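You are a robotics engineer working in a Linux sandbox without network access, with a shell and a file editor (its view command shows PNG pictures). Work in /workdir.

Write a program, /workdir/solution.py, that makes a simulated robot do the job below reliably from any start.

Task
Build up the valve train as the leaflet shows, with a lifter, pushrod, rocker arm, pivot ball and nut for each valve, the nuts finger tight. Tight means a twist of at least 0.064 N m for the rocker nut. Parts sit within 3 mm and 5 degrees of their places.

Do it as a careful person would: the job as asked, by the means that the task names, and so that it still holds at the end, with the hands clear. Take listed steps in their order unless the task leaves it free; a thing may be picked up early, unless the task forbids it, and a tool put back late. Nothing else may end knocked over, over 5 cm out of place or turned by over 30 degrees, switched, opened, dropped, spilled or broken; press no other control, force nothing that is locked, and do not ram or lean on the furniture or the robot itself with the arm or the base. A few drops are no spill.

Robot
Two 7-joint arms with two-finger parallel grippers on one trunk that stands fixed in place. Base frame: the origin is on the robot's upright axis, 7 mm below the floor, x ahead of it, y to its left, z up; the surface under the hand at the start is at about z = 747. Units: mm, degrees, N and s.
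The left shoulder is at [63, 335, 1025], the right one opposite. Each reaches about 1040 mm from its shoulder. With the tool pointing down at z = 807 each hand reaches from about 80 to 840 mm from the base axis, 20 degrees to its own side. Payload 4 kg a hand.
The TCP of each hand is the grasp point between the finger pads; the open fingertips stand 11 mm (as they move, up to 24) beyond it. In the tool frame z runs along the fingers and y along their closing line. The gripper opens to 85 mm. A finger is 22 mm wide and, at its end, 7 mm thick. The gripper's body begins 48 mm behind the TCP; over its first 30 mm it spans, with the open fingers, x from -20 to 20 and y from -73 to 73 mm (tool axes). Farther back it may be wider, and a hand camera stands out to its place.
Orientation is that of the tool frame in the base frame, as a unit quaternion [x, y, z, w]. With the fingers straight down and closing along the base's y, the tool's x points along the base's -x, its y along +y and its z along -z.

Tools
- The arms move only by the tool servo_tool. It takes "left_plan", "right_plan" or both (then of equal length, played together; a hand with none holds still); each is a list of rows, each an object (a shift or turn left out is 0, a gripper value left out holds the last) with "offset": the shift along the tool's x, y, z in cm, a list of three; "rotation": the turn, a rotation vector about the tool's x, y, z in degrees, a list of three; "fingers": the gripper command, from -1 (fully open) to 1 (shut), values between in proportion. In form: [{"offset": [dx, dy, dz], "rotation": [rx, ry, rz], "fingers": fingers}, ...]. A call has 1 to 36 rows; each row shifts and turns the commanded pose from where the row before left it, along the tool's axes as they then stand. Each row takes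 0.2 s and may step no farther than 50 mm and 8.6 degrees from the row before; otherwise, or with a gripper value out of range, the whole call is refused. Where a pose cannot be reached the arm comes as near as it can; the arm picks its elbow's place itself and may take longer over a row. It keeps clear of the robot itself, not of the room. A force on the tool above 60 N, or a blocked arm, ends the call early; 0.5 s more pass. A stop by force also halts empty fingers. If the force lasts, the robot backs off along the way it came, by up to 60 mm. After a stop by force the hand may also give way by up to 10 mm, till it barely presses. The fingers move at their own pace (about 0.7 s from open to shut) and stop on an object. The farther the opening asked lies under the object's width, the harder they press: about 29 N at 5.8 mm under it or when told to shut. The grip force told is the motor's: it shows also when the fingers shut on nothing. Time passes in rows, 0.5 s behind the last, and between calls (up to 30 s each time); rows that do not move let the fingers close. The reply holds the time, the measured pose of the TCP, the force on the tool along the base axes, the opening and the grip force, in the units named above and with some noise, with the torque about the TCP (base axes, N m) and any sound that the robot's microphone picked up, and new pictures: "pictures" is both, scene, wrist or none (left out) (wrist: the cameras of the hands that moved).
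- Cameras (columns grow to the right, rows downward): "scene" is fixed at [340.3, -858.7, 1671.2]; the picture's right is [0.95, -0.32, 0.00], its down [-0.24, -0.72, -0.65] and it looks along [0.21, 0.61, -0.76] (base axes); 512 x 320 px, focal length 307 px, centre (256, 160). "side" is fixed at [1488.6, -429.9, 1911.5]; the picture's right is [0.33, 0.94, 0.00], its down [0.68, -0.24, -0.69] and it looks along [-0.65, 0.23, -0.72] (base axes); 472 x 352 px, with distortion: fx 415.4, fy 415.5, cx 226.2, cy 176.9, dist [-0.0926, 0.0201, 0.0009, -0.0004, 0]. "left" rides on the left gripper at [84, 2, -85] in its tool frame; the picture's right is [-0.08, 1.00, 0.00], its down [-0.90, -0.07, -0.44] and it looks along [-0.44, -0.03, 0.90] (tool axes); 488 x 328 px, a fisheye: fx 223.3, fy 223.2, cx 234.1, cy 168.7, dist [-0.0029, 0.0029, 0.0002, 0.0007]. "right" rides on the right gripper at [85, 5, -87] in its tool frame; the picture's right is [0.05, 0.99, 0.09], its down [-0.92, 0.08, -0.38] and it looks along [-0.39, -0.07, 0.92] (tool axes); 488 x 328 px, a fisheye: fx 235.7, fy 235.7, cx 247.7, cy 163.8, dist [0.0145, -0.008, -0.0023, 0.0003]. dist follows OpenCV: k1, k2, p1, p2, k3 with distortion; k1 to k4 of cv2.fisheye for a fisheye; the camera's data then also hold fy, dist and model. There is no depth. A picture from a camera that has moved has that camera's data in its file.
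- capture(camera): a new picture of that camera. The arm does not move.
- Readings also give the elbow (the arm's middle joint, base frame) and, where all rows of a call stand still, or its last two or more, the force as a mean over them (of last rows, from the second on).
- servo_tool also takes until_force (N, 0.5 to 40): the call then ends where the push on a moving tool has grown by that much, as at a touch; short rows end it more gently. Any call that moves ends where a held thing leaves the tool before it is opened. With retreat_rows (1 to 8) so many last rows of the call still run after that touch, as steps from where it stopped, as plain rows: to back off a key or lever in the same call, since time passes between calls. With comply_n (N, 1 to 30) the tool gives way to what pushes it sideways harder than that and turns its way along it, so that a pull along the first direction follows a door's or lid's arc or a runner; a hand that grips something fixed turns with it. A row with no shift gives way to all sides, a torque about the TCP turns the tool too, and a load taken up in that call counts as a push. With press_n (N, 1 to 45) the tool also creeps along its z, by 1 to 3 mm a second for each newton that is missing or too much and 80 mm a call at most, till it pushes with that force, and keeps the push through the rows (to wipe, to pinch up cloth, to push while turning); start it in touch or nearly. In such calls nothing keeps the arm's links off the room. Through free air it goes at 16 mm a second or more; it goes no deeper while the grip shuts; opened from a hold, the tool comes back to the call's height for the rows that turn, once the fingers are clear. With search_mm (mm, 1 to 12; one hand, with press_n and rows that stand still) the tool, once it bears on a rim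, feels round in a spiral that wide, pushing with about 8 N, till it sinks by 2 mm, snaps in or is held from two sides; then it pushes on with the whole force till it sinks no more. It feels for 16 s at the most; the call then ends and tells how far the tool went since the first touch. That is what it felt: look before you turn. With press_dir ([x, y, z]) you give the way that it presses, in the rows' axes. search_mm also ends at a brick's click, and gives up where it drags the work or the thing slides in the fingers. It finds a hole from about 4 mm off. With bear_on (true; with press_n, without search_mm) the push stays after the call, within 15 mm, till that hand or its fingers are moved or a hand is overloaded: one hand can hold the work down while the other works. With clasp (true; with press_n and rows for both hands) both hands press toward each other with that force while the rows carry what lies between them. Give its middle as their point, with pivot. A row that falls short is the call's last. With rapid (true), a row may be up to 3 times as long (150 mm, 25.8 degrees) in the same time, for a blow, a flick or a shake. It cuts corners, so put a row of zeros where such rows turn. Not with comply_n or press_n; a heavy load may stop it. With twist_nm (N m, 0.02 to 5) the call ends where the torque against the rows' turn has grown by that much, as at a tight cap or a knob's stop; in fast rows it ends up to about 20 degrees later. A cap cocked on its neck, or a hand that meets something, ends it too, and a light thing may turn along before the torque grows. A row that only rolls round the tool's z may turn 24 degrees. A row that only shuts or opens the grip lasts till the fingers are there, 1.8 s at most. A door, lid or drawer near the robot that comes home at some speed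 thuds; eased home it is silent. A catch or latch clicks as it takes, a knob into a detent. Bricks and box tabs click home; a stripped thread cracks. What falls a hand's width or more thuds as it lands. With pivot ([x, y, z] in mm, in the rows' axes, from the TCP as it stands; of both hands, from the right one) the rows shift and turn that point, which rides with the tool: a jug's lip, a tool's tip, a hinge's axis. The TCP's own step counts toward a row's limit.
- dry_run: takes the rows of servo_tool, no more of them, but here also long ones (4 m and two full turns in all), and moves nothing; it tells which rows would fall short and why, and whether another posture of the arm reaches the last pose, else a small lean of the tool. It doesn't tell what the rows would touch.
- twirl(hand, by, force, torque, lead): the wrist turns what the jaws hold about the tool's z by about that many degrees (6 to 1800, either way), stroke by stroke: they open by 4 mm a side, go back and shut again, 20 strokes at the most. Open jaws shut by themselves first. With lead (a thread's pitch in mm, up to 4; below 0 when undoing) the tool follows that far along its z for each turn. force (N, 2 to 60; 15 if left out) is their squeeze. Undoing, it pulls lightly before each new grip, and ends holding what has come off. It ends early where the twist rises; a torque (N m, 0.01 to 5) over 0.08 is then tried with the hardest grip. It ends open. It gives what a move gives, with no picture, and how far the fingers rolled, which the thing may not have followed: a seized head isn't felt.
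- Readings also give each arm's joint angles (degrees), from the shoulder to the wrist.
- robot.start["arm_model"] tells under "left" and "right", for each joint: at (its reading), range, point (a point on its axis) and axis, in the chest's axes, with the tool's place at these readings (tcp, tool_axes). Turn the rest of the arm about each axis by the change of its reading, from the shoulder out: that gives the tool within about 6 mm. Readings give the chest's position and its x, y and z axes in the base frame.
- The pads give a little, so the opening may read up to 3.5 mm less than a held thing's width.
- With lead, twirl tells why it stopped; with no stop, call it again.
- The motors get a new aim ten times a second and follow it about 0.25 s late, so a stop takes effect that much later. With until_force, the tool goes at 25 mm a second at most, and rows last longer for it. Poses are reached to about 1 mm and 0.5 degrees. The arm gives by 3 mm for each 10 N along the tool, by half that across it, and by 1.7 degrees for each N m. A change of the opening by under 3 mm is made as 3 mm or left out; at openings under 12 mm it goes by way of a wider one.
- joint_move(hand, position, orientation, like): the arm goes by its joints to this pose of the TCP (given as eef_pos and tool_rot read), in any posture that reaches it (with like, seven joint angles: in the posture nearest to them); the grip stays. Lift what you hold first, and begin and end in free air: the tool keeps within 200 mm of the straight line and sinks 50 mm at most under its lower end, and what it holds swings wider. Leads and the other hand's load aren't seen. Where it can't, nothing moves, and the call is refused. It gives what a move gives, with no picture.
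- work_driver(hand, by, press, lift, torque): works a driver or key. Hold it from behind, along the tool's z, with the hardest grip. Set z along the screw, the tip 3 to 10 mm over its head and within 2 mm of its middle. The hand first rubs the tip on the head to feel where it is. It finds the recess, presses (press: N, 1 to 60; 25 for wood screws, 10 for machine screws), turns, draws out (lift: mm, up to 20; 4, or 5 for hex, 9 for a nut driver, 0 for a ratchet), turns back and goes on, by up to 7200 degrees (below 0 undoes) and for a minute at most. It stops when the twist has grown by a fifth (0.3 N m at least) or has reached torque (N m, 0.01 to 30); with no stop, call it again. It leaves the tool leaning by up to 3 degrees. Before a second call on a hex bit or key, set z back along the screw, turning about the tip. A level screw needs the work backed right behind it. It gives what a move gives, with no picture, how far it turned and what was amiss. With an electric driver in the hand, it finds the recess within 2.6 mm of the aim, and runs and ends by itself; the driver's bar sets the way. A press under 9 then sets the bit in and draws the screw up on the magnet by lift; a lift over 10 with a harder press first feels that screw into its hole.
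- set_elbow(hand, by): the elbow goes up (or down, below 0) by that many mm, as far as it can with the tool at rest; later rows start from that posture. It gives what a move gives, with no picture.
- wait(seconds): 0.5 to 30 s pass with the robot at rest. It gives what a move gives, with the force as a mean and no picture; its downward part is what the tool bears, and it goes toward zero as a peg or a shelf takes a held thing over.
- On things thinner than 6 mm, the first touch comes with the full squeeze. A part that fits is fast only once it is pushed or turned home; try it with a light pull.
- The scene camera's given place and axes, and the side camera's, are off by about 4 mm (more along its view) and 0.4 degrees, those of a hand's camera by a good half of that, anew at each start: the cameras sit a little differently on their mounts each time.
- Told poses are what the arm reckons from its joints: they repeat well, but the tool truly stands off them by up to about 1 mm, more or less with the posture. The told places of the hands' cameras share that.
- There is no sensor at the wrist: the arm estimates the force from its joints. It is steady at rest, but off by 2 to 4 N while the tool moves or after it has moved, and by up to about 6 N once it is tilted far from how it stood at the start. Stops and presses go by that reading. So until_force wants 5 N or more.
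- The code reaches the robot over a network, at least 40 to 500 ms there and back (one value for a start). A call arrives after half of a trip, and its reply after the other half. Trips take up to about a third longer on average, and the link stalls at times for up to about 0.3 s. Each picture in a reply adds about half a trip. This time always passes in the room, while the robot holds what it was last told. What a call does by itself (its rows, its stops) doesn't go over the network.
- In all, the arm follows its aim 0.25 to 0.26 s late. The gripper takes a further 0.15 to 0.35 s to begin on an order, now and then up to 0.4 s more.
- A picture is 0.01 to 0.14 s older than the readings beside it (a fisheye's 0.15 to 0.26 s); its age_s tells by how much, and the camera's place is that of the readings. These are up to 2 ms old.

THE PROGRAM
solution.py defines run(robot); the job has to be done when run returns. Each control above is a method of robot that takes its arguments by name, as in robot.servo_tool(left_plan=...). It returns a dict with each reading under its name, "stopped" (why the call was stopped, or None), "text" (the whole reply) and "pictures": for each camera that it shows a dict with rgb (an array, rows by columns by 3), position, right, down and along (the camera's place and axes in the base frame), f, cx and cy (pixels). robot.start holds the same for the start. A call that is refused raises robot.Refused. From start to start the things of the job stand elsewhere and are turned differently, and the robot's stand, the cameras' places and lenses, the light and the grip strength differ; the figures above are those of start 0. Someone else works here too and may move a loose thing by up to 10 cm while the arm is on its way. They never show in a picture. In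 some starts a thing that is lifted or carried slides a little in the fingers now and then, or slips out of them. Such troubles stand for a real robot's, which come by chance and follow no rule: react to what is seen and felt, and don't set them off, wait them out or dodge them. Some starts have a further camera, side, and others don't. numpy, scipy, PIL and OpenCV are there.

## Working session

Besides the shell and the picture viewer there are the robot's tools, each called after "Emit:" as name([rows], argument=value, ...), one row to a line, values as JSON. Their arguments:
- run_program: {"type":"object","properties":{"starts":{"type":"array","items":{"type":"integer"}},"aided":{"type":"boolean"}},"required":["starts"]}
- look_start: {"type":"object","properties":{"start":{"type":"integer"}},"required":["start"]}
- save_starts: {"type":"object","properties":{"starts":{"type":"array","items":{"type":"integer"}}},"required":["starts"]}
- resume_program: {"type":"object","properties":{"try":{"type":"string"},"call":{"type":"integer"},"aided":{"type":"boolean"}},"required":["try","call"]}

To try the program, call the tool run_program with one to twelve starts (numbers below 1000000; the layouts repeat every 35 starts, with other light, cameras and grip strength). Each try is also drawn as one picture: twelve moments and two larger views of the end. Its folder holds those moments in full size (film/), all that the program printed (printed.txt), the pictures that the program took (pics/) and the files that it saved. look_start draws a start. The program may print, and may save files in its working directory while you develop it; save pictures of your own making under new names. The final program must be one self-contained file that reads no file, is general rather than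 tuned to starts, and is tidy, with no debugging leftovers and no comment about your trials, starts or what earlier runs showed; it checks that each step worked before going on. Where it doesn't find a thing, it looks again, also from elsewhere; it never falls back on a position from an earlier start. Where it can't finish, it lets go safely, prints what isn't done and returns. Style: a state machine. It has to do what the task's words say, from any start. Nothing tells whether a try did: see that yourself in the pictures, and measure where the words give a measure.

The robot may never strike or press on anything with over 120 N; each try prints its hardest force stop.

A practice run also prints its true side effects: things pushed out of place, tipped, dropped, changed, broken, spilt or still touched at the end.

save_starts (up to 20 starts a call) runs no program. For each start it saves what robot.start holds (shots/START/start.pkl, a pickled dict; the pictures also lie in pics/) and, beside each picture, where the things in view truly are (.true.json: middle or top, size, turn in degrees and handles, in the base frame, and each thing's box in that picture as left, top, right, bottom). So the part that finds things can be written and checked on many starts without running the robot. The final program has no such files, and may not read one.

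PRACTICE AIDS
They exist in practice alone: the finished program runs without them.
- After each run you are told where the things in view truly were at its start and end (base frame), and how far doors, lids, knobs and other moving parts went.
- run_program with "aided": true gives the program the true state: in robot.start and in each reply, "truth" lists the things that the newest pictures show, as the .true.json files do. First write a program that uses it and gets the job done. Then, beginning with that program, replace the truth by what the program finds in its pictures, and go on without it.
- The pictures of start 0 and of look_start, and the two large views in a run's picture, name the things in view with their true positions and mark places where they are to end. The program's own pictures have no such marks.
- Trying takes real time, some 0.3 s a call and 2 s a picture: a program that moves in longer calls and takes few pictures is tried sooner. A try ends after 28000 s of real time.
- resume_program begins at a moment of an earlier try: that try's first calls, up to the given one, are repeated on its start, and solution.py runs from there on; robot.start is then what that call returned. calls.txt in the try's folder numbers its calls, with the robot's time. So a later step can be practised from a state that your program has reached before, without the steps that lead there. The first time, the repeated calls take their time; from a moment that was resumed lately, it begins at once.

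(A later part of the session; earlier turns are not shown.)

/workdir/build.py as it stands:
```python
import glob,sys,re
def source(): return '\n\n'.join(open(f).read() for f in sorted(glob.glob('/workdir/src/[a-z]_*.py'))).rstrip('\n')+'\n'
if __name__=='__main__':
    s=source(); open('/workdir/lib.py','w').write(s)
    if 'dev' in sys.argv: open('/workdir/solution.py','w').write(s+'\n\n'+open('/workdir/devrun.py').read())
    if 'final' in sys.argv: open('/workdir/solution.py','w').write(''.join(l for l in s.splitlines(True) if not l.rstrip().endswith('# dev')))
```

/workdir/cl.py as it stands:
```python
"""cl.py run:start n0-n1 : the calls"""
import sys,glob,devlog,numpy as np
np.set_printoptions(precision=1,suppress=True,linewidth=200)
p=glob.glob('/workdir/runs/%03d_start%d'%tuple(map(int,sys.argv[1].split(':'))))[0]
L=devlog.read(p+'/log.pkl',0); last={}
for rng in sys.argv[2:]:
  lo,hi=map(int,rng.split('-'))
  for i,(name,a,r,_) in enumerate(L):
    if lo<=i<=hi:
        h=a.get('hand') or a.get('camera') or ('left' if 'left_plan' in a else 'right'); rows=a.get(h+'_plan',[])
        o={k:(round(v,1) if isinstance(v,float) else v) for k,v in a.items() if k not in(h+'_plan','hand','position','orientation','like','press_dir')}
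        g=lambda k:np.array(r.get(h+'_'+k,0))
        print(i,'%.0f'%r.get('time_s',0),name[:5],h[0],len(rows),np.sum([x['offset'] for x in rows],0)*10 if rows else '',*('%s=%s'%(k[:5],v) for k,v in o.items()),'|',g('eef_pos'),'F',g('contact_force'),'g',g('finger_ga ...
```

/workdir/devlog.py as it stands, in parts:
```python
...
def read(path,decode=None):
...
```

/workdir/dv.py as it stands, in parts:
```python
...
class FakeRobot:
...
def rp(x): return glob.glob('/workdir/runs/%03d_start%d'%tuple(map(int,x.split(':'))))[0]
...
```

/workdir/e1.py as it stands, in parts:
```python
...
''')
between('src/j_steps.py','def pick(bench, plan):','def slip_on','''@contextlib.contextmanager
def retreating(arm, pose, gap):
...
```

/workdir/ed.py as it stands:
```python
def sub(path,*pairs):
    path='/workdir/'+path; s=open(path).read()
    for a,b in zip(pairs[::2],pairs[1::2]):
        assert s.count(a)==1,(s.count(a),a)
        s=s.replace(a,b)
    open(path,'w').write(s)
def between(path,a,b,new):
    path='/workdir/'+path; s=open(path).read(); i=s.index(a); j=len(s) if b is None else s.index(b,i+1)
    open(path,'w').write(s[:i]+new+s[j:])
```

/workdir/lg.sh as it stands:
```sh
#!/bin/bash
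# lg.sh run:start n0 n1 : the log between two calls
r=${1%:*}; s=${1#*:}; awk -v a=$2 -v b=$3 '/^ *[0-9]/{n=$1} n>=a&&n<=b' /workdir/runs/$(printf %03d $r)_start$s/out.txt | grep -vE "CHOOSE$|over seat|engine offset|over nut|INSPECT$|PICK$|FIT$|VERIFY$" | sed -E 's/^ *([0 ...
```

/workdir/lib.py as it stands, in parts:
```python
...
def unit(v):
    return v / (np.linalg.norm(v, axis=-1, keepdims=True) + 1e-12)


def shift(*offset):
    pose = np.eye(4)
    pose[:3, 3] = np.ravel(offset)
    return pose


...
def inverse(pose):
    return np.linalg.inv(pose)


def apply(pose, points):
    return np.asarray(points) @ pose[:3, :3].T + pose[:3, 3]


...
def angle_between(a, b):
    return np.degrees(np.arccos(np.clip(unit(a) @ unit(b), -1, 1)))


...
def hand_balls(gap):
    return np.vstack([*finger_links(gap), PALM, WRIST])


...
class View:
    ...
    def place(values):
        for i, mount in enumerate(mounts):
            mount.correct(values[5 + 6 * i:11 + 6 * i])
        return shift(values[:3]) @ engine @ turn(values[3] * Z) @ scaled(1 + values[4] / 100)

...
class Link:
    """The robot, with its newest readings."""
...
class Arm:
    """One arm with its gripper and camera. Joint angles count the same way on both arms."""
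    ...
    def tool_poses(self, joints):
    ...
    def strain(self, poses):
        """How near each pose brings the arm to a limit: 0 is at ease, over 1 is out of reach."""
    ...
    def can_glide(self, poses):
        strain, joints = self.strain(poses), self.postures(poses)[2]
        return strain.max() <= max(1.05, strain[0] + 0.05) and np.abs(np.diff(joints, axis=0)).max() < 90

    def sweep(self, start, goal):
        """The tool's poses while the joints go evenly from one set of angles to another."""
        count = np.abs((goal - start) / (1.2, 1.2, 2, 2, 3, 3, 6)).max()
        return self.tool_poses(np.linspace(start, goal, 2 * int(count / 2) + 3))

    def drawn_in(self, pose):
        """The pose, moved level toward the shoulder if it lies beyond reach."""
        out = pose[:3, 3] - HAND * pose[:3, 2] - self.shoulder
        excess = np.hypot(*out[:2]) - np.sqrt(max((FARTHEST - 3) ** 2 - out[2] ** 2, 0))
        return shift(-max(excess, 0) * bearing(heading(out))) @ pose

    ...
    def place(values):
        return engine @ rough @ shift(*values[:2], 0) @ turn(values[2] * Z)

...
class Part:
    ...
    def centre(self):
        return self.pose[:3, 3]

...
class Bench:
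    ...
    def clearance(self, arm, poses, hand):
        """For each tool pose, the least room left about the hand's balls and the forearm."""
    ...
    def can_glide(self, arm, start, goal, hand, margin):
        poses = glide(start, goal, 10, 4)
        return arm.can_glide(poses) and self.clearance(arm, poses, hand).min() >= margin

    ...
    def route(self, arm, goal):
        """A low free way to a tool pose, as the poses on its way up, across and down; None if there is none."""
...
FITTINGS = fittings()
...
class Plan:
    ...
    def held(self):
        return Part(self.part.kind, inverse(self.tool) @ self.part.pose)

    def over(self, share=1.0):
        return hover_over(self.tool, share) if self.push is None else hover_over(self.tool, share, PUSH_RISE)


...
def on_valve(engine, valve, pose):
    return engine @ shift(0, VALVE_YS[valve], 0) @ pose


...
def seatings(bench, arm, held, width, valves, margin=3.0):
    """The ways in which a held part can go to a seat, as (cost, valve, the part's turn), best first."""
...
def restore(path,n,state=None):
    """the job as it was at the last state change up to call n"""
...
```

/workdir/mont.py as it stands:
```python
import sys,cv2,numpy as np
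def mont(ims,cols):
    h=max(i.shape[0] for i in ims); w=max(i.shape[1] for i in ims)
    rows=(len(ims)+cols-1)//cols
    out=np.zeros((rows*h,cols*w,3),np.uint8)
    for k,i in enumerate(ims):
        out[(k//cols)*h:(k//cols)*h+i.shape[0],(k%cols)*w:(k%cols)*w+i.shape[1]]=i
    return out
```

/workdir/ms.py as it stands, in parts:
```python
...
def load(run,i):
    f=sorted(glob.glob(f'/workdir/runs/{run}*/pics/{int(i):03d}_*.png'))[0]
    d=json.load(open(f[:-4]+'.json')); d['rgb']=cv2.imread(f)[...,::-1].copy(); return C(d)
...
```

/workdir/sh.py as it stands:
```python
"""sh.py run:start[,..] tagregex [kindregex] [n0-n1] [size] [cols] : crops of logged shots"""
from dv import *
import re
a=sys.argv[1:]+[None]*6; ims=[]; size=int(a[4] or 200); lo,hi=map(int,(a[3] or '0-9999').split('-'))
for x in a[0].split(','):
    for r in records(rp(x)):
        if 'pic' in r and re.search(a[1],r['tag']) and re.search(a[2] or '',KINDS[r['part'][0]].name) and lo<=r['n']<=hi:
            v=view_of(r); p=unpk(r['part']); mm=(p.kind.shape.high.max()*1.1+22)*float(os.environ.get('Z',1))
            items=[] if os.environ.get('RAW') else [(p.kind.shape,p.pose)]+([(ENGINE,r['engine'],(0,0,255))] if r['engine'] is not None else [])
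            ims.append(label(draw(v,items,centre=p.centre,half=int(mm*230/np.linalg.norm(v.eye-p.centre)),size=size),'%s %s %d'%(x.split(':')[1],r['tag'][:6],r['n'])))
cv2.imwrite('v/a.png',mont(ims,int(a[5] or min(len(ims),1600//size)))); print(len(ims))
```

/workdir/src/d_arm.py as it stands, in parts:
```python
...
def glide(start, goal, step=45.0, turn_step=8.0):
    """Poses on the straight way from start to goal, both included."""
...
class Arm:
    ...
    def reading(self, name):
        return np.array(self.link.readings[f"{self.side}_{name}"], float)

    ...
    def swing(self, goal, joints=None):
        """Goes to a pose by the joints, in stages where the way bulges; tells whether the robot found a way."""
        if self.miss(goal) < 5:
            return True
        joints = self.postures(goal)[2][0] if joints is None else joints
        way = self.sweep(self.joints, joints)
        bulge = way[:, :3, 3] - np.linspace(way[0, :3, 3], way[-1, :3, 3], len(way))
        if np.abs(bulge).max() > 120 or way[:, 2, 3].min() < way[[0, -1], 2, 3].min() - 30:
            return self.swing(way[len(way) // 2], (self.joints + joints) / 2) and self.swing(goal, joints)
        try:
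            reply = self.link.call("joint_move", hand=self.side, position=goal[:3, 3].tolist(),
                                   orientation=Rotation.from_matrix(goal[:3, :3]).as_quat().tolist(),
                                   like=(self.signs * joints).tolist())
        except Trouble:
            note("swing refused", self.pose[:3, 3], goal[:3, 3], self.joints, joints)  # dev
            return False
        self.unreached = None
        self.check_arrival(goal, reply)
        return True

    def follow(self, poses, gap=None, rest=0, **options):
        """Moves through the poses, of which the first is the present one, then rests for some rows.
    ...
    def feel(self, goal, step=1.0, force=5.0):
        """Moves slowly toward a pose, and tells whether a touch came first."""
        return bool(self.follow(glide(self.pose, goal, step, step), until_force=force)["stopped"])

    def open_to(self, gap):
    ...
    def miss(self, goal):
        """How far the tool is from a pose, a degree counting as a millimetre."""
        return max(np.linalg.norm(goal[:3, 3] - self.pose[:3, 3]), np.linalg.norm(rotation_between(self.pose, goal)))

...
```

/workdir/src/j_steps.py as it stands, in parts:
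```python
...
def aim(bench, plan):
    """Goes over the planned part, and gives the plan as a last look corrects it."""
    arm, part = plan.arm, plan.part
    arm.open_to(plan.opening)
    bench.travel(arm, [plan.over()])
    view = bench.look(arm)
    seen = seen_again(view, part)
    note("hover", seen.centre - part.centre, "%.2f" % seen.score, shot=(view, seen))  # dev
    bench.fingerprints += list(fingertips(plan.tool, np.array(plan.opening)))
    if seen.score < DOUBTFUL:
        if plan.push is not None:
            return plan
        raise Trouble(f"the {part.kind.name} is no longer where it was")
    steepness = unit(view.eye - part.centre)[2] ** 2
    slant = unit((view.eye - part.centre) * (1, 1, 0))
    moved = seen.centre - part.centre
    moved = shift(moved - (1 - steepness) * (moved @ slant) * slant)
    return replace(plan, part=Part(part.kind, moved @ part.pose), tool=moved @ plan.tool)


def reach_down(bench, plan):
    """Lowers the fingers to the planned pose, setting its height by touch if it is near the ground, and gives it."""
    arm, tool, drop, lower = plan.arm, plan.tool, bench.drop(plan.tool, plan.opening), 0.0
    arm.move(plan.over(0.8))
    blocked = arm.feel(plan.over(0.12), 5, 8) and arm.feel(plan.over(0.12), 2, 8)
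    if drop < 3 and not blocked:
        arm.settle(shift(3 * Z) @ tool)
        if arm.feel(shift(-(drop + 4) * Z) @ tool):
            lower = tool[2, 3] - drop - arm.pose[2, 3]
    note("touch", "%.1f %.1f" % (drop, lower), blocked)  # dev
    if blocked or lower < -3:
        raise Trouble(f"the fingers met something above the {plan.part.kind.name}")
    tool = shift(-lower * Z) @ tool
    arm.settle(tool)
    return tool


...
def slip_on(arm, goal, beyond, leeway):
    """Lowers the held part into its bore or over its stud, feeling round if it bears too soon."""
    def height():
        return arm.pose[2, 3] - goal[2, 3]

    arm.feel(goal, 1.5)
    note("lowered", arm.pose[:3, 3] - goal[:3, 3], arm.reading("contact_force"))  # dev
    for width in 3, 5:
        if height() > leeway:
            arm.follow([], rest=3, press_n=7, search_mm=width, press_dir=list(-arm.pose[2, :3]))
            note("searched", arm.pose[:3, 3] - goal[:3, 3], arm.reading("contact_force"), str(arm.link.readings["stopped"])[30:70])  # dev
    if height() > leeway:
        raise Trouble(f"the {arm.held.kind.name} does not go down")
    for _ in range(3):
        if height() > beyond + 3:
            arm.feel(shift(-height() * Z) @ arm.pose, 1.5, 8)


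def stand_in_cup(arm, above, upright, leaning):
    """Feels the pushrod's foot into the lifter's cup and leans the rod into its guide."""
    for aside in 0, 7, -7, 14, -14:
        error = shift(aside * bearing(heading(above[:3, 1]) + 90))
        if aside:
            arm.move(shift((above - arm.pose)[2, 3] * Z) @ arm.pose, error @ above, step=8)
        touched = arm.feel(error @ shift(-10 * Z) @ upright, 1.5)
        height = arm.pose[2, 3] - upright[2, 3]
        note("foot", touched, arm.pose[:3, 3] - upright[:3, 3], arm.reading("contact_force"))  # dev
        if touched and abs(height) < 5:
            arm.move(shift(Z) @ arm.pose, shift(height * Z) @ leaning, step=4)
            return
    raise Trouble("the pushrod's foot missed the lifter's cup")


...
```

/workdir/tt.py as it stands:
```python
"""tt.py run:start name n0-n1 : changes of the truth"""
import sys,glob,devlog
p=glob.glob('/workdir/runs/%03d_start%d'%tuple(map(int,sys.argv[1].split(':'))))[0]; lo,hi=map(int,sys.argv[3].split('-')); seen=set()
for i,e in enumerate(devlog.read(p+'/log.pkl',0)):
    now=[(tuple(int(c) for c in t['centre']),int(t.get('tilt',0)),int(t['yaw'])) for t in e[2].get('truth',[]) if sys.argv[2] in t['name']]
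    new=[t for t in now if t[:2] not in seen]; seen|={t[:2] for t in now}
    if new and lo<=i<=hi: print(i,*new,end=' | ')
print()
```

View /workdir/v/a.png

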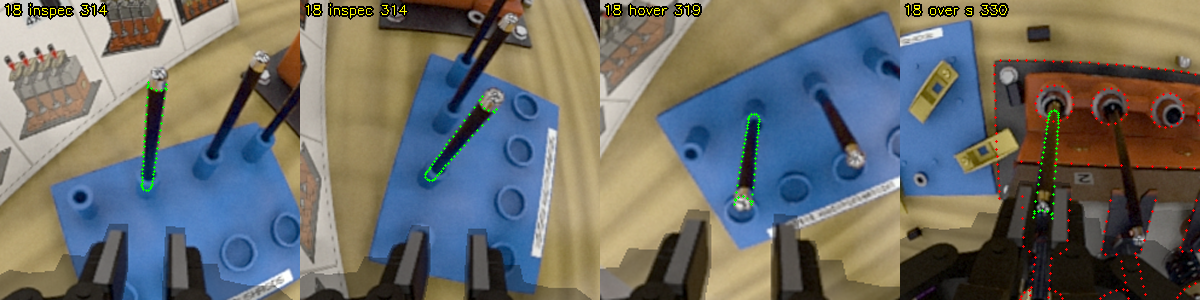

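```bash
cd /workdir && python - <<'EOF'
from ed import *
sub('src/d_arm.py','''        """Moves slowly toward a pose, and tells whether a touch came first."""
        return bool(self.follow(glide(self.pose, goal, step, step), until_force=force)["stopped"])
''','''        """Moves slowly toward a pose, and tells whether a touch came first; a true one comes twice at one place."""
        for attempt in range(5):
            start = self.pose
            if not self.follow(glide(start, goal, *[min(step, 2) if attempt else step] * 2), until_force=force)["stopped"]:
                return False
            if attempt and self.miss(start) < 1.2:
                break
        return True
''')
sub('src/j_steps.py','''arm.feel(plan.over(0.12), 5, 8) and arm.feel(plan.over(0.12), 2, 8)''','''arm.feel(plan.over(0.12), 5, 8)''',
'''    steepness = unit(view.eye - part.centre)[2] ** 2
''','''    steepness = 0 if part.bottom < part.centre[2] - 50 else unit(view.eye - part.centre)[2] ** 2
''',
'''        if touched and abs(height) < 5:''','''        if touched and (-2.5 if aside else -5) < height < 5:''',
'''    for _ in range(3):
        if height() > beyond + 3:
            arm.feel(shift(-height() * Z) @ arm.pose, 1.5, 8)
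''','''    if height() > beyond + 3:
        arm.feel(shift(-height() * Z) @ arm.pose, 1.5, 8)
''')
sub('src/d_arm.py','''            if not self.follow(glide(start, goal, *[min(step, 2) if attempt else step] * 2), until_force=force)["stopped"]:
                return False
            if attempt and self.miss(start) < 1.2:
                break
''','''            if not self.follow(glide(start, goal, step, step), until_force=force)["stopped"]:
                return False
            if attempt and self.miss(start) < 1.2:
                break
            step = min(step, 2)
''')
EOF
./lg.sh 22:13 145 175 250; python cl.py 22:13 152-162 | cut -c1-260; ./lg.sh 22:1 312 400 140
```

```text
147 inspect lifter [565. -16.4 763.5] 1.32 [(([ 0.4, -0.8, -0. ]), 1.54)]
147 plan l c2 p-15 r-0 w22 o15 v3
152 hover [-0.7 -0.2 0. ] 1.41
154 touch 28.0 0.0 False
156 gap 22.3 of 22.3 [ 1.2 -0.7 -1.5]
FIT: the left hand fell short: stopped (left hand): the arm was blocked (hand on something outside); the commanded pose is now the measured one
159 RECOVER
165 in hand [-0.6 0. ] -2.5 0.85
167 lowered [0.6 0. 0.3] [ 1.6 -0.6 -2.4]
170 seated 1.19 [-0.3 -0.6 -0.5] [ 0.2 -0.1 -0.1]
152 366 servo l 2 [0 0 0] pictu=wrist | [559.   -3.2 842.6] F [ 2.2 -0.6 -1.7] g 38.4 
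153 367 servo l 1 [ 0.1 -0.6  8.3] | [559.2  -4.3 834.3] F [ 1.1 -0.1 -1.2] g 38.4 
154 369 servo l 7 [-0.8 -0.3 31. ] until=8 | [562.2 -12.9 805.3] F [ 2.  -0.3 -1. ] g 38.4 
155 370 servo l 2 [1.4 0.5 9.5] | [562.9 -13.8 795.4] F [ 1.1 -0.7 -1.8] g 38.4 
156 371 servo l 2 [0 0 0] | [562.9 -13.8 795.5] F [ 1.2 -0.7 -1.5] g 22.3 
157 372 servo l 1 [-2.5  0.  -9.7] | [563.2 -13.3 805.4] F [ 1.5 -0.3 -2.6] g 22.3 
158 374 servo l 4 [-22.8   0.3 -87.1] | [563.1 -12.8 896.3] F [ 2.1 -0.5 -3. ] g 22.3 
159 382 joint l 0  | [625.1 109.4 898.4] F [ 4.   2.1 -2.9] g 22.3 stopped (left hand): the arm was blocked (hand on 
160 383 servo l 2 [0 0 0] | [625.2 111.2 899.3] F [ 1.3  1.8 -2.2] g 22.3 
161 384 servo l 3 [ -8.5  -1.9 -28.7] | [624.7 110.4 929. ] F [ 1.4  0.3 -2.7] g 22.3 
162 385 servo l 3 [-41.2  42.6   9.2] | [564.1 110.8 929.9] F [ 1.7  1.1 -2.6] g 22.3 
312 seated 1.24 [ 1.2 0.1 -0.3] [ 0. -0.1 -0. ]
318 inspect rocker arm [ 605.3 -505.5 747.6] 0.80 [(([-0.9, 0.1, -0. ]), 1.3)]
318 plan r c0 p-0 r0 w26 o16 v1
321 hover [-0.1 0.4 -0. ] 1.08
323 touch 3.2 0.0 False
325 gap 0.0 of 25.6 [-1.8 0.9 0. ]
PICK: the fingers stand 0 mm apart on a part 26 mm wide
327 RECOVER
332 inspect rocker arm [ 604.4 -505.3 747.6] 1.30 []
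332 wide [(([ 564.5, -536.8, 748.1]), 1.11), (([ 572.2, -505.2, 759.6]), 0.49), (([ 505.1, -509.7, 751.9]), 0.49), (([ 575.8, -405.9, 758.1]
336 inspect rocker arm [ 564.5 -536.8 748.1] 1.11 [(([ 0.1, -0.1, -0.4]), 1.09)]
336 plan r c0 p-0 r0 w26 o16 v1
339 hover [-0.3 -0. 0. ] 1.01
341 touch 3.2 0.0 False
343 gap 25.5 of 25.6 [-0.1 -0.2 -0.1]
351 in hand [-0. 0.] 0.0 1.38
353 lowered [0.6 0.5 3. ] [-0.7 0.4 0.7]
356 seated 1.45 [ 0.6 0.4 -0.2] [-0. 0.1 -0.1]
363 inspect rocker arm [ 471. -254.6 755.9] 1.04 [(([ 0.2, -1.4, -0.5]), 1.28)]
363 plan r c39 p-27 r-27 w29 o15 vNone
366 hover [-0.9 0.6 0. ] 1.40
368 touch 6.0 0.0 False
370 gap 2.5 of 29.2 [ 2.4 -0.8 2.7]
PICK: the fingers stand 2 mm apart on a part 29 mm wide
372 RECOVER
379 inspect rocker arm [ 471.2 -256. 755.4] 1.28 [(([ 2.6, 17. , 0. ]), 1.39), (([ -3.7, -17.3, -3.1]), 0.42)]
379 plan r c65 p-24 r-24 w6 o16 vNone
382 hover [-0.5 0.7 0. ] 1.34
384 touch 11.0 0.0 False
386 gap 2.5 of 5.8 [ 1.1 -1.8 0.9]
387 SET_DOWN
399 inspect rocker arm [ 511.3 -577.5 748. ] 0.70 [(([ 3.1, 1.8, -0.3]), 1.1)]
399 plan r c3 p+0 r0 w26 o16 v3
```

```bash
cd /workdir && python - <<'EOF'
from dv import *
L=devlog.read(rp('22:13')+'/log.pkl',0)
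for i in (158,159,160): print(L[i][0],{k:np.round(v,2) for k,v in L[i][1].items() if k in('position','like')},L[i][2]['left_joint angles'],L[i][2]['left_eef_pos'],L[i][2]['left_elbow'],L[i][2]['time_s'])
print(L[159][2]['text'][:600])
EOF
python tt.py 22:1 "rocker arm" 360-400;  python sh.py 22:1 "inspect|hover" rocker 360-385 260 6
```

```text
servo_tool {} [31.7, 39.6, 3.1, 79.7, -13.8, 49.6, -135.7] [563.1, -12.8, 896.3] [291.1, 193.8, 1348.9] 373.5
joint_move {'position': array([610.91,  68.69, 907.65]), 'like': array([ 30.7 ,  39.9 ,   0.  ,  76.79,  13.22,  53.35, 127.87])} [25.3, 61.3, -0.5, 34.5, 8.9, 98.7, 19.5] [625.1, 109.4, 898.4] [396.0, 175.9, 1226.9] 381.9
servo_tool {} [25.5, 60.8, -0.4, 35.4, 9.3, 98.0, 19.6] [625.2, 111.2, 899.3] [394.0, 176.9, 1230.1] 382.9
time_s: 381.9
left_eef_pos: [625.1, 109.4, 898.4]
left_tool_rot: [0.914, -0.378, -0.122, -0.081]
left_contact_force: [4.0, 2.1, -2.9]
left_moment: [-0.04, 0.6, 0.04]
left_finger_gap: 22.3
left_grip_force: 29.3
left_joint angles: [25.3, 61.3, -0.5, 34.5, 8.9, 98.7, 19.5]
left_elbow: [396.0, 175.9, 1226.9]
right_eef_pos: [235.8, -712.0, 1140.3]
right_tool_rot: [0.844, -0.536, 0.0, 0.0]
right_contact_force: [0.4, -0.2, -1.0]
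right_moment: [-0.11, 0.03, -0.03]
right_finger_gap: 85.2
right_grip_force: 0.0
right_joint angles: [-63.9, 14.6, 2.0, 72.2, -0.5, 93.3, 1.0]
right_elbow: [100.9, -428.0, 143
370 ((473, -242, 760), 27, 82) | 371 ((474, -239, 755), 0, 82) | 386 ((474, -237, 760), 25, 82) | 387 ((474, -237, 770), 24, 82) | 388 ((471, -254, 807), 24, 82) | 389 ((499, -585, 794), 24, 30) | 390 ((514, -576, 759), 25, 30) | 391 ((513, -577, 752), 25, 30) | 392 ((513, -577, 753), 25, 30) | 393 ((515, -576, 748), 0, 30) | 
6
```

View /workdir/v/a.png

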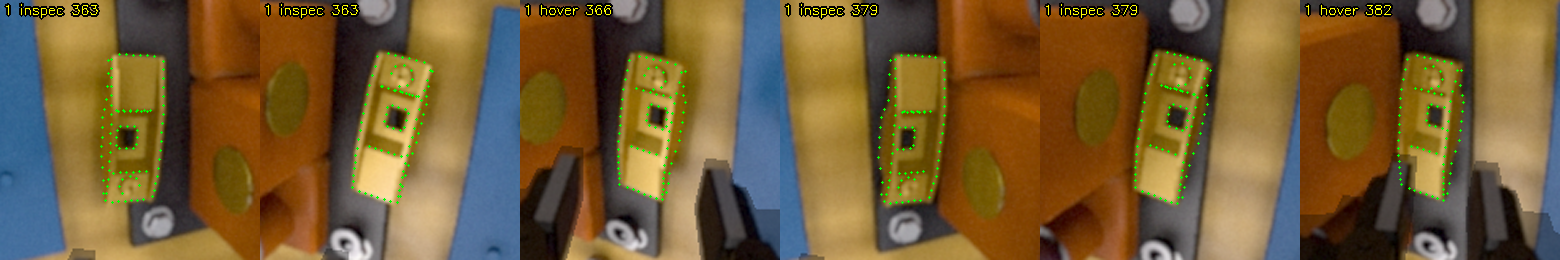

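```bash
cd /workdir && cat > t38.py <<'EOF'
from dv import *
rows=[]
for d in sorted(glob.glob('/workdir/runs/02[02]_*')+glob.glob('/workdir/runs/018_*')):
    L=devlog.read(d+'/log.pkl',0); last={}
    for i,e in enumerate(L):
        if e[0]=='joint_move':
            h=e[1]['hand']; a=np.array(last[h+'_joint angles']); like=np.array(e[1]['like'])
            if 'refused' in e[2]: rows.append((d[-11:],i,a,like,None,None,L[i-1][0],e[2]['refused']))
            else: rows.append((d[-11:],i,a,like,np.array(e[2][h+'_joint angles']),e[2]['time_s']-last['time_s'],L[i-1][0],e[2]['stopped']))
        last.update(e[2])
pickle.dump(rows,open('cache/jm.pkl','wb'))
EOF
python t38.py; python - <<'EOF'
import pickle,numpy as np
np.set_printoptions(precision=0,suppress=True,linewidth=200)
rows=pickle.load(open('/workdir/cache/jm.pkl','rb')); print(len(rows))
ok=[r for r in rows if r[4] is not None]
print('refused',len(rows)-len(ok))
for r in [r for r in rows if r[4] is None][:8]: print(r[:4],r[7][:90])
for r in ok:
    if np.abs(r[4]-r[3]).max()>12 or r[7]: print('far',r[:6])
import cv2
im=np.full((500,900,3),255,np.uint8)
for r in ok:
    d=np.abs(r[3]-r[2]); cv2.circle(im,(int(d.max()*2.7),int(499-r[5]*25)),2,(0,0,255) if r[6]=='joint_move' else (255,0,0) if d.argmax()==6 else (0,150,0),-1)
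cv2.imwrite('/workdir/v/a.png',im)
EOF
```

```text
4472
refused 15
('018_start23', 71, array([ 12.,  58.,   1.,  20.,  -4., 105., -49.]), array([ 49.,  58.,   0.,  19.,   4.,  99., 136.])) it found no way there; nothing moved
('/020_start1', 436, array([  68.,   62.,    1.,   47.,  -14.,   61., -129.]), array([ 66.,  58.,   0.,  59.,  16.,  58., 107.])) it found no way there; nothing moved
('/022_start1', 73, array([   8.,   13.,    3.,   94.,   -6.,   45., -125.]), array([ 63.,  20.,   0.,  73.,   5.,  60., 116.])) it found no way there; nothing moved
('022_start13', 611, array([ 16.,  43.,   2.,  54.,  23.,  63., -55.]), array([50., 42., -0., 79., 73., 56., 71.])) it found no way there; nothing moved
('022_start13', 661, array([ 64.,  57.,   2.,  64.,  25.,  46., -67.]), array([59., 49.,  0., 69., 74., 65., 69.])) it found no way there; nothing moved
('022_start18', 1042, array([ 11.,  41.,  -3.,  50.,  25.,  78., -67.]), array([ 64.,  23.,  -0., 114.,  83.,  61.,  48.])) it found no way there; nothing moved
('022_start19', 154, array([  15.,   37.,    1.,   53.,  -13.,   69., -125.]), array([ 27.,   3.,   0., 110.,  13.,  44., 135.])) it found no way there; nothing moved
('022_start23', 72, array([ 12.,  32.,   1.,  54.,  -6.,  69., -85.]), array([ 53.,  30.,   0.,  53.,   4.,  68., 130.])) it found no way there; nothing moved
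far ('018_start14', 195, array([   2.,   42.,    1.,   56.,  -13.,   72., -128.]), array([19., 14.,  0., 99., -2., 58.,  4.]), array([   5.,   42.,    0.,   54.,  -10.,   82., -100.]), 3.2999999999999545)
far ('018_start19', 427, array([ 66.,  34.,   2., 110.,  24.,  29., -76.]), array([ 61.,  45.,  -0.,  66.,  18.,  63., -68.]), array([ 62.,  45.,   1.,  66.,  17.,  63., -67.]), 3.0)
far ('018_start19', 569, array([ 23.,  -5.,   2., 135.,  16.,  37., -60.]), array([-30.,  -2.,   0., 132., -17.,  38.,  36.]), array([-18.,  -3.,  12., 133., -16.,  37.,  35.]), 5.899999999999864)
far ('018_start20', 5, array([  1.,   7.,   1.,  91.,  10.,  77., -34.]), array([ 67.,  -1.,  -0., 111.,  21.,  59., -70.]), array([ 42.,  -1., -24., 110.,  21.,  59., -69.]), 3.8000000000000007)
far ('018_start22', 10, array([  6., -12.,  -0., 120.,  14.,  56., -48.]), array([-50.,   2.,  -0., 108., -16.,  56.,  42.]), array([-38.,   2.,  12., 108., -17.,  56.,  43.]), 5.299999999999997)
far ('018_start23', 622, array([-64.,  14.,   3.,  74.,  -1.,  91.,   1.]), array([ -0.,   0.,  -0., 134.,  51.,  69.,  57.]), array([-14.,   1., -14., 134.,  51.,  69.,  57.]), 4.899999999999864)
far ('018_start24', 10, array([  9., -15.,  -1., 123.,  18.,  62., -66.]), array([-60.,   2.,  -0., 109., -19.,  59.,  59.]), array([-47.,   1.,  14., 109., -19.,  60.,  59.]), 7.299999999999997)
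far ('/020_start1', 828, array([ -2.,   6.,  -1., 102.,   9.,  72., -44.]), array([ 63.,  -1.,  -0., 132.,  17.,  50., -89.]), array([ 38.,  -1., -24., 131.,  17.,  50., -88.]), 3.7000000000000455)
far ('/020_start1', 1096, array([  6.,  -7.,   0., 136.,  17.,  51., -91.]), array([-65.,  -2.,  -0., 132., -13.,  40.,  60.]), array([-52.,  -2.,  13., 132., -12.,  40.,  59.]), 8.799999999999727)
far ('/020_start1', 1300, array([ -21.,   16.,    0.,  134.,  -31.,   31., -143.]), array([ 63.,  -1.,  -0., 132.,  17.,  50., -89.]), array([ 49.,  -1., -13., 132.,  17.,  50., -87.]), 6.5)
far ('/020_start1', 1309, array([  6.,  -6.,   0., 136.,  17.,  52., -92.]), array([-65.,  -2.,  -0., 132., -13.,  40.,  60.]), array([-53.,  -2.,  12., 132., -12.,  40.,  59.]), 8.799999999999727)
far ('/020_start1', 1375, array([  46.,   -8.,   -2.,  132.,   45.,   37., -136.]), array([  64.,    2.,   -0.,  129.,   58.,   41., -142.]), array([  53.,    3.,  -12.,  128.,   59.,   41., -143.]), 1.900000000000091)
far ('020_start30', 5, array([-14.,   7.,  -1.,  90.,   5.,  74., -15.]), array([ 39.,  -1.,  -0., 110.,  10.,  53., -30.]), array([ 20.,  -0., -19., 110.,  10.,  52., -30.]), 3.0)
far ('020_start30', 129, array([-14.,   7.,  -1.,  90.,   6.,  74., -16.]), array([ 41.,  -0.,  -0., 110.,  11.,  53., -32.]), array([ 22.,   0., -19., 110.,  11.,  53., -31.]), 3.099999999999966)
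far ('020_start30', 135, array([  7.,  -8.,  -1., 117.,   6.,  52., -16.]), array([-35.,   1.,  -0., 108., -12.,  53.,  35.]), array([-18.,   1.,  18., 109., -12.,  53.,  36.]), 3.6000000000000227)
far ('020_start30', 336, array([ 30.,  20.,  -2.,  98.,  22.,  53., 110.]), array([ 49.,  24.,   0.,  87.,  20.,  62., 107.]), array([ 39.,  22.,  -1.,  93.,  21.,  57., 108.]), 1.2999999999999545)
far ('020_start30', 344, array([-15.,   7.,  -2.,  90.,   6.,  74., -16.]), array([ 41.,  -0.,  -0., 110.,  11.,  53., -32.]), array([ 20.,   0., -20., 110.,  11.,  52., -32.]), 3.0)
far ('020_start30', 350, array([  5.,  -8.,  -3., 117.,   6.,  52., -16.]), array([-35.,   1.,  -0., 108., -12.,  53.,  35.]), array([-21.,   1.,  14., 109., -12.,  53.,  35.]), 3.5)
far ('020_start30', 454, array([  8.,  -8.,  -0., 117.,   6.,  52., -18.]), array([-35.,   1.,  -0., 108., -12.,  53.,  35.]), array([-14.,   1.,  21., 109., -12.,  54.,  36.]), 3.5000000000001137)
far ('020_start30', 858, array([  8.,  -8.,  -0., 117.,   7.,  52., -18.]), array([-35.,   1.,  -0., 108., -12.,  53.,  35.]), array([-22.,   1.,  14., 109., -12.,  54.,  36.]), 3.6000000000001364)
far ('020_start30', 1300, array([  8.,  -8.,  -0., 117.,   6.,  52., -16.]), array([-35.,   1.,  -0., 108., -12.,  53.,  35.]), array([-19.,   1.,  17., 108., -13.,  54.,  36.]), 3.5)
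far ('020_start30', 1399, array([-65.,  15.,   1.,  70.,  -0.,  95.,   1.]), array([  2.,  -1.,  -0., 123.,  31.,  55.,  36.]), array([-10.,  -1., -12., 122.,  31.,  54.,  36.]), 3.900000000000091)
far ('020_start30', 1426, array([  54.,   55.,    2.,   63.,   16.,   74., -130.]), array([ 39.,  36.,  -0., 101.,   0.,  43., -99.]), array([  45.,   40.,    3.,   93.,    5.,   48., -108.]), 2.300000000000182)
far ('020_start30', 1579, array([  8.,  -8.,  -0., 117.,   6.,  52., -17.]), array([-35.,   1.,  -0., 108., -12.,  53.,  35.]), array([-18.,   1.,  17., 109., -12.,  53.,  35.]), 3.600000000000364)
far ('020_start30', 1741, array([ 29.,   3.,   5., 128.,  19.,  34., -43.]), array([  5.,   1.,   0., 131.,  20.,  34., -45.]), array([ 18.,   0.,  14., 132.,  19.,  34., -44.]), 1.800000000000182)
far ('020_start30', 1880, array([ 32.,   3.,   8., 128.,  18.,  35., -43.]), array([  5.,   1.,   0., 131.,  20.,  34., -45.]), array([ 21.,  -0.,  17., 132.,  20.,  34., -44.]), 2.0999999999994543)
far ('020_start34', 560, array([  49.,   -0.,    0.,  119.,   33.,   44., -137.]), array([ 17.,   1.,  -0., 112., -15.,  45.,  66.]), array([ 30.,   1.,  14., 112., -16.,  45.,  66.]), 11.100000000000136)
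far ('020_start34', 775, array([  44.,    3.,    6.,  131.,   24.,   49., -102.]), array([ 10.,   2.,  -0., 133.,  26.,  47., -96.]), array([ 28.,   1.,  19., 134.,  26.,  46., -94.]), 2.1000000000001364)
far ('020_start34', 778, array([ 28.,   1.,  19., 134.,  26.,  46., -94.]), array([-59.,   3.,  -0., 132., -24.,  34.,  70.]), array([-47.,   2.,  12., 132., -24.,  34.,  71.]), 9.200000000000045)
far ('020_start34', 799, array([  49.,   -0.,    0.,  119.,   32.,   43., -137.]), array([ 17.,   1.,  -0., 112., -15.,  45.,  66.]), array([ 30.,   1.,  13., 112., -16.,  45.,  66.]), 11.099999999999909)
far ('020_start34', 815, array([ 45.,   2.,   7., 129.,  19.,  44., -82.]), array([ 13.,   1.,   0., 131.,  19.,  42., -77.]), array([ 31.,  -0.,  19., 132.,  19.,  42., -76.]), 2.2999999999999545)
far ('020_start34', 1066, array([  41.,    3.,    2.,  131.,   25.,   49., -103.]), array([ 10.,   2.,  -0., 133.,  26.,  47., -96.]), array([ 24.,   1.,  16., 134.,  26.,  46., -94.]), 2.200000000000273)
far ('020_start34', 1105, array([ 45.,   2.,   7., 130.,  19.,  43., -82.]), array([ 13.,   1.,   0., 131.,  19.,  42., -77.]), array([ 31.,   0.,  19., 132.,  18.,  42., -76.]), 2.299999999999727)
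far ('/020_start6', 247, array([  2., -16.,  -1., 124.,  22.,  64., -65.]), array([-71.,   1.,   0., 110., -20.,  55.,  66.]), array([-52.,   0.,  19., 111., -20.,  55.,  67.]), 7.5)
far ('022_start13', 159, array([  32.,   40.,    3.,   80.,  -14.,   50., -136.]), array([ 31.,  40.,   0.,  77.,  13.,  53., 128.]), array([25., 61., -0., 34.,  9., 99., 20.]), 8.399999999999977)
far ('022_start14', 581, array([ -6.,  48.,   1.,  68., -23.,  66., -76.]), array([  5.,  35.,  -0., 107.,  11.,  33.,  19.]), array([  5.,  35.,   0., 106.,  11.,  35.,  16.]), 5.7000000000000455)
far ('022_start14', 588, array([ 34.,   6.,  -0., 104.,  13.,  57., -33.]), array([  6.,   2.,  -0., 108.,  10.,  55., -24.]), array([ 17.,   2.,  12., 108.,   9.,  55., -22.]), 2.7000000000000455)
far ('022_start18', 369, array([ 16.,  -5.,   0., 135.,  19.,  43., -64.]), array([-34.,  -2.,  -0., 132.,  -6.,  34.,  24.]), array([-19.,  -2.,  16., 133.,  -6.,  34.,  23.]), 5.600000000000023)
far ('022_start18', 405, array([ 35.,  -8.,  -2., 138.,  20.,  47., -98.]), array([-56.,   0.,   0., 131., -20.,  53., 100.]), array([-35.,  -0.,  21., 131., -20.,  53., 100.]), 11.199999999999932)
far ('022_start18', 731, array([-10.,   8.,  -2.,  98.,  28.,  63., -64.]), array([  49.,    1.,   -0.,  126.,   56.,   31., -129.]), array([  36.,    2.,  -13.,  126.,   57.,   31., -130.]), 4.2000000000000455)
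far ('022_start24', 10, array([ 10., -15.,  -0., 123.,  18.,  62., -66.]), array([-60.,   2.,  -0., 109., -19.,  59.,  59.]), array([-46.,   1.,  15., 109., -19.,  60.,  60.]), 7.299999999999997)
far ('022_start30', 5, array([-15.,   7.,  -2.,  90.,   5.,  74., -15.]), array([ 39.,  -1.,  -0., 110.,  10.,  53., -30.]), array([ 18.,  -0., -21., 110.,  10.,  52., -29.]), 3.0)
far ('022_start30', 221, array([ 18.,  22.,  -2.,  94.,  10.,  58., 125.]), array([ 38.,  22.,   0.,  88.,   8.,  66., 122.]), array([ 35.,  22.,   0.,  88.,   8.,  64., 122.]), 1.6999999999999318)
far ('022_start30', 229, array([-14.,   7.,  -2.,  90.,   6.,  74., -16.]), array([ 41.,  -0.,  -0., 110.,  11.,  53., -32.]), array([ 19.,   0., -22., 110.,  12.,  53., -32.]), 3.0)
far ('022_start34', 497, array([ 32.,  -1.,  -1., 127.,  16.,  36., 121.]), array([  -9.,   -0.,   -0.,  134.,  -41.,   34., -135.]), array([   5.,   -1.,   14.,  135.,  -41.,   34., -134.]), 13.600000000000136)
```

View /workdir/v/a.png

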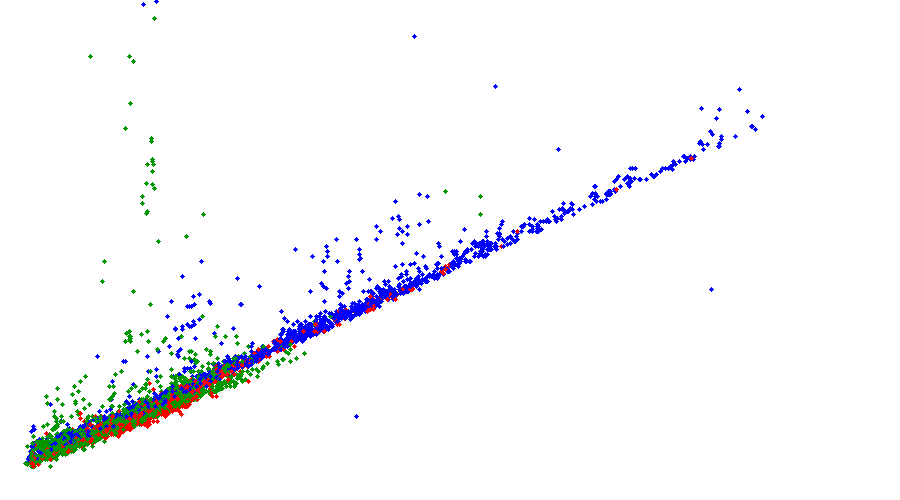

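```bash
cd /workdir && cat > t39.py <<'EOF'
from dv import *
rows=pickle.load(open('/workdir/cache/jm.pkl','rb'))
for r in rows:
    if r[7]:
        d=glob.glob('/workdir/runs/*'+r[0].strip('/'))[0]; L=devlog.read(d+'/log.pkl',1); h=L[r[1]][1]['hand']
        arm=Arm(Link(FakeRobot(L[0][2])),h); way=arm.sweep(arm.signs*r[2],arm.signs*r[3])
        ups=way[:,2,:3]; dev=np.degrees(np.linalg.norm(ups-unit(np.linspace(ups[0],ups[-1],len(ups))),axis=1))
        grip=[e[2][h+'_grip_force'] for e in L[:r[1]] if h+'_grip_force' in e[2]][-1]
        if r[4] is None: print('refused grip',grip,'dev %.0f'%dev.max(),end='; '); continue
        p=arm.tool_poses((arm.signs*r[4])[None])[0]; k=np.abs(r[3]-r[2]).argmax(); f=(r[4]-r[2])[k]/(r[3]-r[2])[k]; i=int(round(f*(len(way)-1)))
        print('\n',r[0],r[1],'grip',grip,'share %.2f'%f,'off sweep',(p-way[i])[:3,3].round(),'off line',(p[:3,3]-(1-f)*way[0,:3,3]-f*way[-1,:3,3]).round(),'dev model %.0f'%dev[i],'actual vs model %.0f'%angle_between(p[2,:3],ups[i]),'vs interp %.0f'%angle_between(p[2,:3],(1-f)*ups[0]+f*ups[-1]))
EOF
python t39.py
```

```text
 018_start14 195 grip 31.1 share 0.21 off sweep [-3. -1.  0.] off line [  4. -12.   7.] dev model 7 actual vs model 7 vs interp 0

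 018_start19 427 grip 30.4 share 0.99 off sweep [-0. -2. -2.] off line [ 1. -1. -1.] dev model 0 actual vs model 0 vs interp 0
refused grip 39.0 dev 5; refused grip 21.4 dev 23; 
 020_start30 336 grip 21.0 share 0.48 off sweep [ 0.  1. -1.] off line [ 6. -3. -1.] dev model 0 actual vs model 0 vs interp 0

 020_start30 1426 grip 20.6 share 0.79 off sweep [6. 6. 0.] off line [ 9.  6. -2.] dev model 2 actual vs model 3 vs interp 1
refused grip 21.9 dev 45; 
 022_start13 159 grip 28.5 share 0.59 off sweep [38. 75.  1.] off line [34. 75. -4.] dev model 24 actual vs model 25 vs interp 4
refused grip 29.0 dev 45; refused grip 29.1 dev 42; 
 022_start14 581 grip 31.7 share 0.98 off sweep [ 2. -2.  2.] off line [-1. -3.  0.] dev model 0 actual vs model 0 vs interp 0
refused grip 40.8 dev 48; refused grip 30.4 dev 44; refused grip 39.0 dev 39; refused grip 38.3 dev 17; refused grip 21.0 dev 45; refused grip 20.7 dev 32; refused grip 20.8 dev 37; 
 022_start30 221 grip 20.7 share 0.86 off sweep [-0. -3.  1.] off line [ 4. -1.  0.] dev model 0 actual vs model 0 vs interp 0
refused grip 20.6 dev 48; refused grip 23.9 dev 30; refused grip 23.6 dev 55; 
```

```bash
cd /workdir && python - <<'EOF'
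from ed import *
sub('src/d_arm.py','''        """Goes to a pose by the joints, in stages where the way bulges; tells whether the robot found a way."""
''','''        """Goes to a pose by the joints, and tells whether the robot found a way.

        It goes in stages where the way bulges or tips a load, since the robot would take another way there.
        """
''','''        bulge = way[:, :3, 3] - np.linspace(way[0, :3, 3], way[-1, :3, 3], len(way))
        if np.abs(bulge).max() > 120 or way[:, 2, 3].min() < way[[0, -1], 2, 3].min() - 30:
''','''        bulge = np.abs(way - np.linspace(way[0], way[-1], len(way))).max(0)
        tips = self.reading("grip_force") > 5 and np.linalg.norm(bulge[2, :3]) > 0.1
        if tips or bulge.max() > 120 or way[:, 2, 3].min() < way[[0, -1], 2, 3].min() - 30:
''')
EOF
./lg.sh 22:34 405 470 140;  ./lg.sh 22:34 545 620 140 | grep -v RECOVER
```

```text
411 inspect rocker arm [375.2 6. 754.3] 0.81 [(([ 2.5, -0.6, -3.7]), 1.43)]
411 plan r c38 p-22 r21 w28 o15 v2
415 hover [-0.7 -0.2 0. ] 1.58
419 touch 1.5 -4.6 False
PICK: the fingers met something above the rocker arm
421 RECOVER
427 inspect rocker arm [377.8 5.4 750.5] 1.43 [(([-0.8, 0.4, 0.1]), 1.55)]
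427 plan r c50 p-29 r22 w28 o15 v2
431 hover [ 0.4 -0.1 0. ] 1.33
435 touch 1.6 -4.6 False
PICK: the fingers met something above the rocker arm
437 RECOVER
443 inspect rocker arm [377. 5.8 750.7] 1.55 [(([ 0.4, -0.3, -0.1]), 1.56)]
443 plan r c52 p+23 r22 w28 o15 v2
447 hover [ 0.3 -0.3 0. ] 1.44
451 touch 2.4 2.8 False
453 gap 27.9 of 28.2 [1.2 2.5 0.3]
458 in hand [-0. 0.] -1.25 1.00
460 lowered [-0.2 -0.3 1.8] [1.1 1.7 0.4]
463 seated 1.36 [ 0.5 0.1 -0.2] [0. 0.5 0. ]
469 inspect pivot ball [ 488.3 -251.3 750.5] 0.93 [(([-0.5, 0.5, 1.7]), 1.18)]
469 plan r c3 p-25 r-0 w21 o16 v0
546 lowered [0.8 0.1 0.8] [-0.2 3.7 -2. ]
549 seated 0.82 [ 0.3 -0.2 0.4] [0.1 0.1 0.3]
554 inspect pivot ball [569.5 -69.7 750.5] 0.83 [(([-1.3, 1.4, 2.4]), 1.14)]
INSPECT: no way to take the pivot ball
559 inspect pivot ball [568.1 -68.3 752.9] 0.60 [(([ 1.7, -1.5, -2.4]), 0.85)]
559 plan r c176 p-42 r-13 w0 o0 vNone push [ -4. -70. 0.]
559 PUSH
565 hover [ 0. 0.6 -0. ] 0.58
569 touch 1.5 0.7 False
571 pushed [ -3.2 -70.3 1.6]
577 inspect pivot ball [ 565.9 -139.7 750.5] 0.85 [(([-0.4, 2.2, -0. ]), 0.89)]
577 plan r c61 p-25 r0 w21 o7 v3
584 hover [-0.6 0.8 -0. ] 0.82
586 touch 3.8 0.0 False
588 gap 20.4 of 20.9 [0.4 3.4 2. ]
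FIT: no free way for the right hand
FIT: no free way for the right hand
FIT: no free way for the right hand
FIT: no free way for the right hand
597 SET_DOWN
SET_DOWN: no free way for the right hand
599 SET_DOWN
SET_DOWN: no free way for the right hand
601 SET_DOWN
615 inspect pivot ball [317.1 61.9 748.6] 0.70 [(([ 4.3, -7.9, -6.7]), 1.2)]
615 plan r c1 p-0 r-0 w21 o16 v3
618 hover [ 0.1 0.4 -0. ] 1.19
```

```bash
cd /workdir && cat > t35.py <<'EOF'
from dv import *
job,st,L=restore(rp(sys.argv[1]),int(sys.argv[2]),'FIT')
b,arm=job.bench,job.arm; b.cramped=True
print(st,arm.pose[:3],arm.gap,arm.strain(arm.pose),b.clearance(arm,arm.pose,arm.hand),b.clearance(arm,arm.pose,hand_balls(21)))
pose,hand=arm.pose,arm.hand
def dbg(pose):
  for level in np.arange(pose[2,3],b.table_z+400,60):
    outward = unit(b.engine[:3, 0]) * np.sign(apply(inverse(b.engine), pose[:3, 3])[0])
    out=[]
    for porch in pose, pose @ shift(-40 * Z), pose @ shift(-90 * Z), shift(60 * outward) @ pose:
        top = arm.drawn_in(shift(0, 0, level - porch[2, 3]) @ porch) if level > porch[2, 3] else porch
        c=b.clearance(arm, [pose, porch, top], hand) - 1
        out.append('%s %d%d %.0f %.0f'%(c.round(),arm.can_glide(glide(pose,porch,10,4)),arm.can_glide(glide(porch,top,10,4)),b.clearance(arm,glide(pose,porch,10,4),hand).min(),b.clearance(arm,glide(porch,top,10,4),hand).min()))
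    print(round(level),*out,sep=' | ')
dbg(pose)
valve,width=job.plan.valve,job.plan.width
stations = on_valve(b.engine, valve, FITTINGS[arm.held.kind].stations)
goals = [stations[0] @ spin @ inverse(arm.held.pose) for _, _, spin in itertools.islice(seatings(b, arm, arm.held, width, [valve], 1.0), 5)]
for g in goals[:2]:
    t=time.time(); w=b.route(arm,g); print(g[:3,3],time.time()-t, w and [[p[:3,3].round() for p in x] for x in w])
EOF
python t35.py 22:34 589; python cl.py 22:34 584-603 | cut -c1-80
```

```text
State.FIT [[   0.91   -0.05   -0.42  579.4 ]
 [  -0.05   -1.      0.02 -137.2 ]
 [  -0.42    0.     -0.91  779.3 ]] 20.4 [0.] [-2.68] [5.16]
779 | [-4. -4. -4.] 11 -3 -3 | [-4.  2.  2.] 11 -3 3 | [-4. 11. 11.] 11 -3 12 | [-4. -5. -5.] 01 -4 -4
839 | [-4. -4. -4.] 11 -3 -3 | [-4.  2. 13.] 11 -3 3 | [-4. 11. 11.] 11 -3 12 | [-4. -5. 15.] 01 -4 -4
899 | [-4. -4. -4.] 11 -3 -3 | [-4.  2. 13.] 11 -3 3 | [-4. 11. 15.] 10 -3 12 | [-4. -5. 15.] 01 -4 -4
959 | [-4. -4. 14.] 10 -3 -3 | [-4.  2. 15.] 10 -3 3 | [-4. 11. 15.] 10 -3 12 | [-4. -5. 15.] 00 -4 -4
1019 | [-4. -4. 15.] 10 -3 -6 | [-4.  2. 15.] 10 -3 2 | [-4. 11. 15.] 10 -3 12 | [-4. -5. 15.] 00 -4 -4
1079 | [-4. -4. 15.] 10 -3 -17 | [-4.  2. 15.] 10 -3 -5 | [-4. 11. 15.] 10 -3 12 | [-4. -5. 15.] 00 -4 -4
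[ 475.09  -18.21 1018.68] 0.46954989433288574 None
[ 475.78  -14.58 1018.68] 0.4936530590057373 None
584 1388 servo r 2 [0 0 0] pictu=wrist | [ 597.7 -139.3  815.1] F [1.3 1.9 1.2] 
585 1389 servo r 1 [ 0.6 -1.1  9.1] | [ 594.  -137.3  806.3] F [ 2.   2.8 -0.2] 
586 1391 servo r 7 [ 0.4  0.7 30.5] until=8 | [ 582.  -137.3  778.5] F [1.8 3.7 
587 1392 servo r 2 [1.1 0.2 8.9] | [ 579.4 -138.1  769.3] F [0.3 3.3 1.6] g 27.9
588 1394 servo r 2 [0 0 0] | [ 579.5 -138.1  769.5] F [0.4 3.4 2. ] g 20.4 
589 1394 servo r 1 [-4.2  0.  -9.1] | [ 579.4 -137.2  779.3] F [2.  2.5 0. ] g 2
590 1398 servo r 2 [0 0 0] | [ 579.4 -137.7  779.6] F [2.3 2.3 0.3] g 20.4 
591 1399 servo r 3 [-12.7   0.  -27.2] | [ 579.5 -137.9  809.9] F [ 0.5  3.3 -0.
592 1402 servo r 2 [0 0 0] | [ 579.5 -138.   809.6] F [ 0.5  3.4 -0.4] g 20.4 
593 1403 servo r 3 [-12.7   0.  -27.2] | [ 579.4 -137.9  839.8] F [ 0.8  2.3 -0.
594 1406 servo r 2 [0 0 0] | [ 579.3 -138.   839.3] F [ 0.6  2.1 -0.7] g 20.4 
595 1408 servo r 3 [-12.7   0.  -27.2] | [ 579.4 -138.   869.9] F [ 2.8  3.2 -0.
596 1410 servo r 2 [0 0 0] | [ 579.5 -138.   869.7] F [ 2.7  3.3 -0.1] g 19.2 
597 1412 servo r 3 [-12.7   0.  -27.2] | [ 579.8 -138.1  899.5] F [ 2.6  3.8 -1.
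598 1415 servo r 2 [0 0 0] | [ 579.8 -138.1  899.5] F [ 2.5  3.9 -1.9] g 19.2 
599 1416 servo r 3 [-12.7   0.  -27.2] | [ 579.5 -138.2  929.3] F [ 0.   2.4 -2.
600 1420 servo r 2 [0 0 0] | [ 579.6 -138.2  929.1] F [-0.1  2.4 -2. ] g 19.2 
601 1421 servo r 3 [-12.7   0.  -27.2] | [ 579.8 -137.7  959.4] F [ 1.6  2.5 -1.
602 1429 joint r 0  | [ 323.4   51.8 1277.1] F [ 1.1  3.9 -1.3] g 19.2 
603 1433 servo r 21 [216.6   0.2 461.8] | [324.4  49.4 766.9] F [ 0.1  3.5 -1.8]
```

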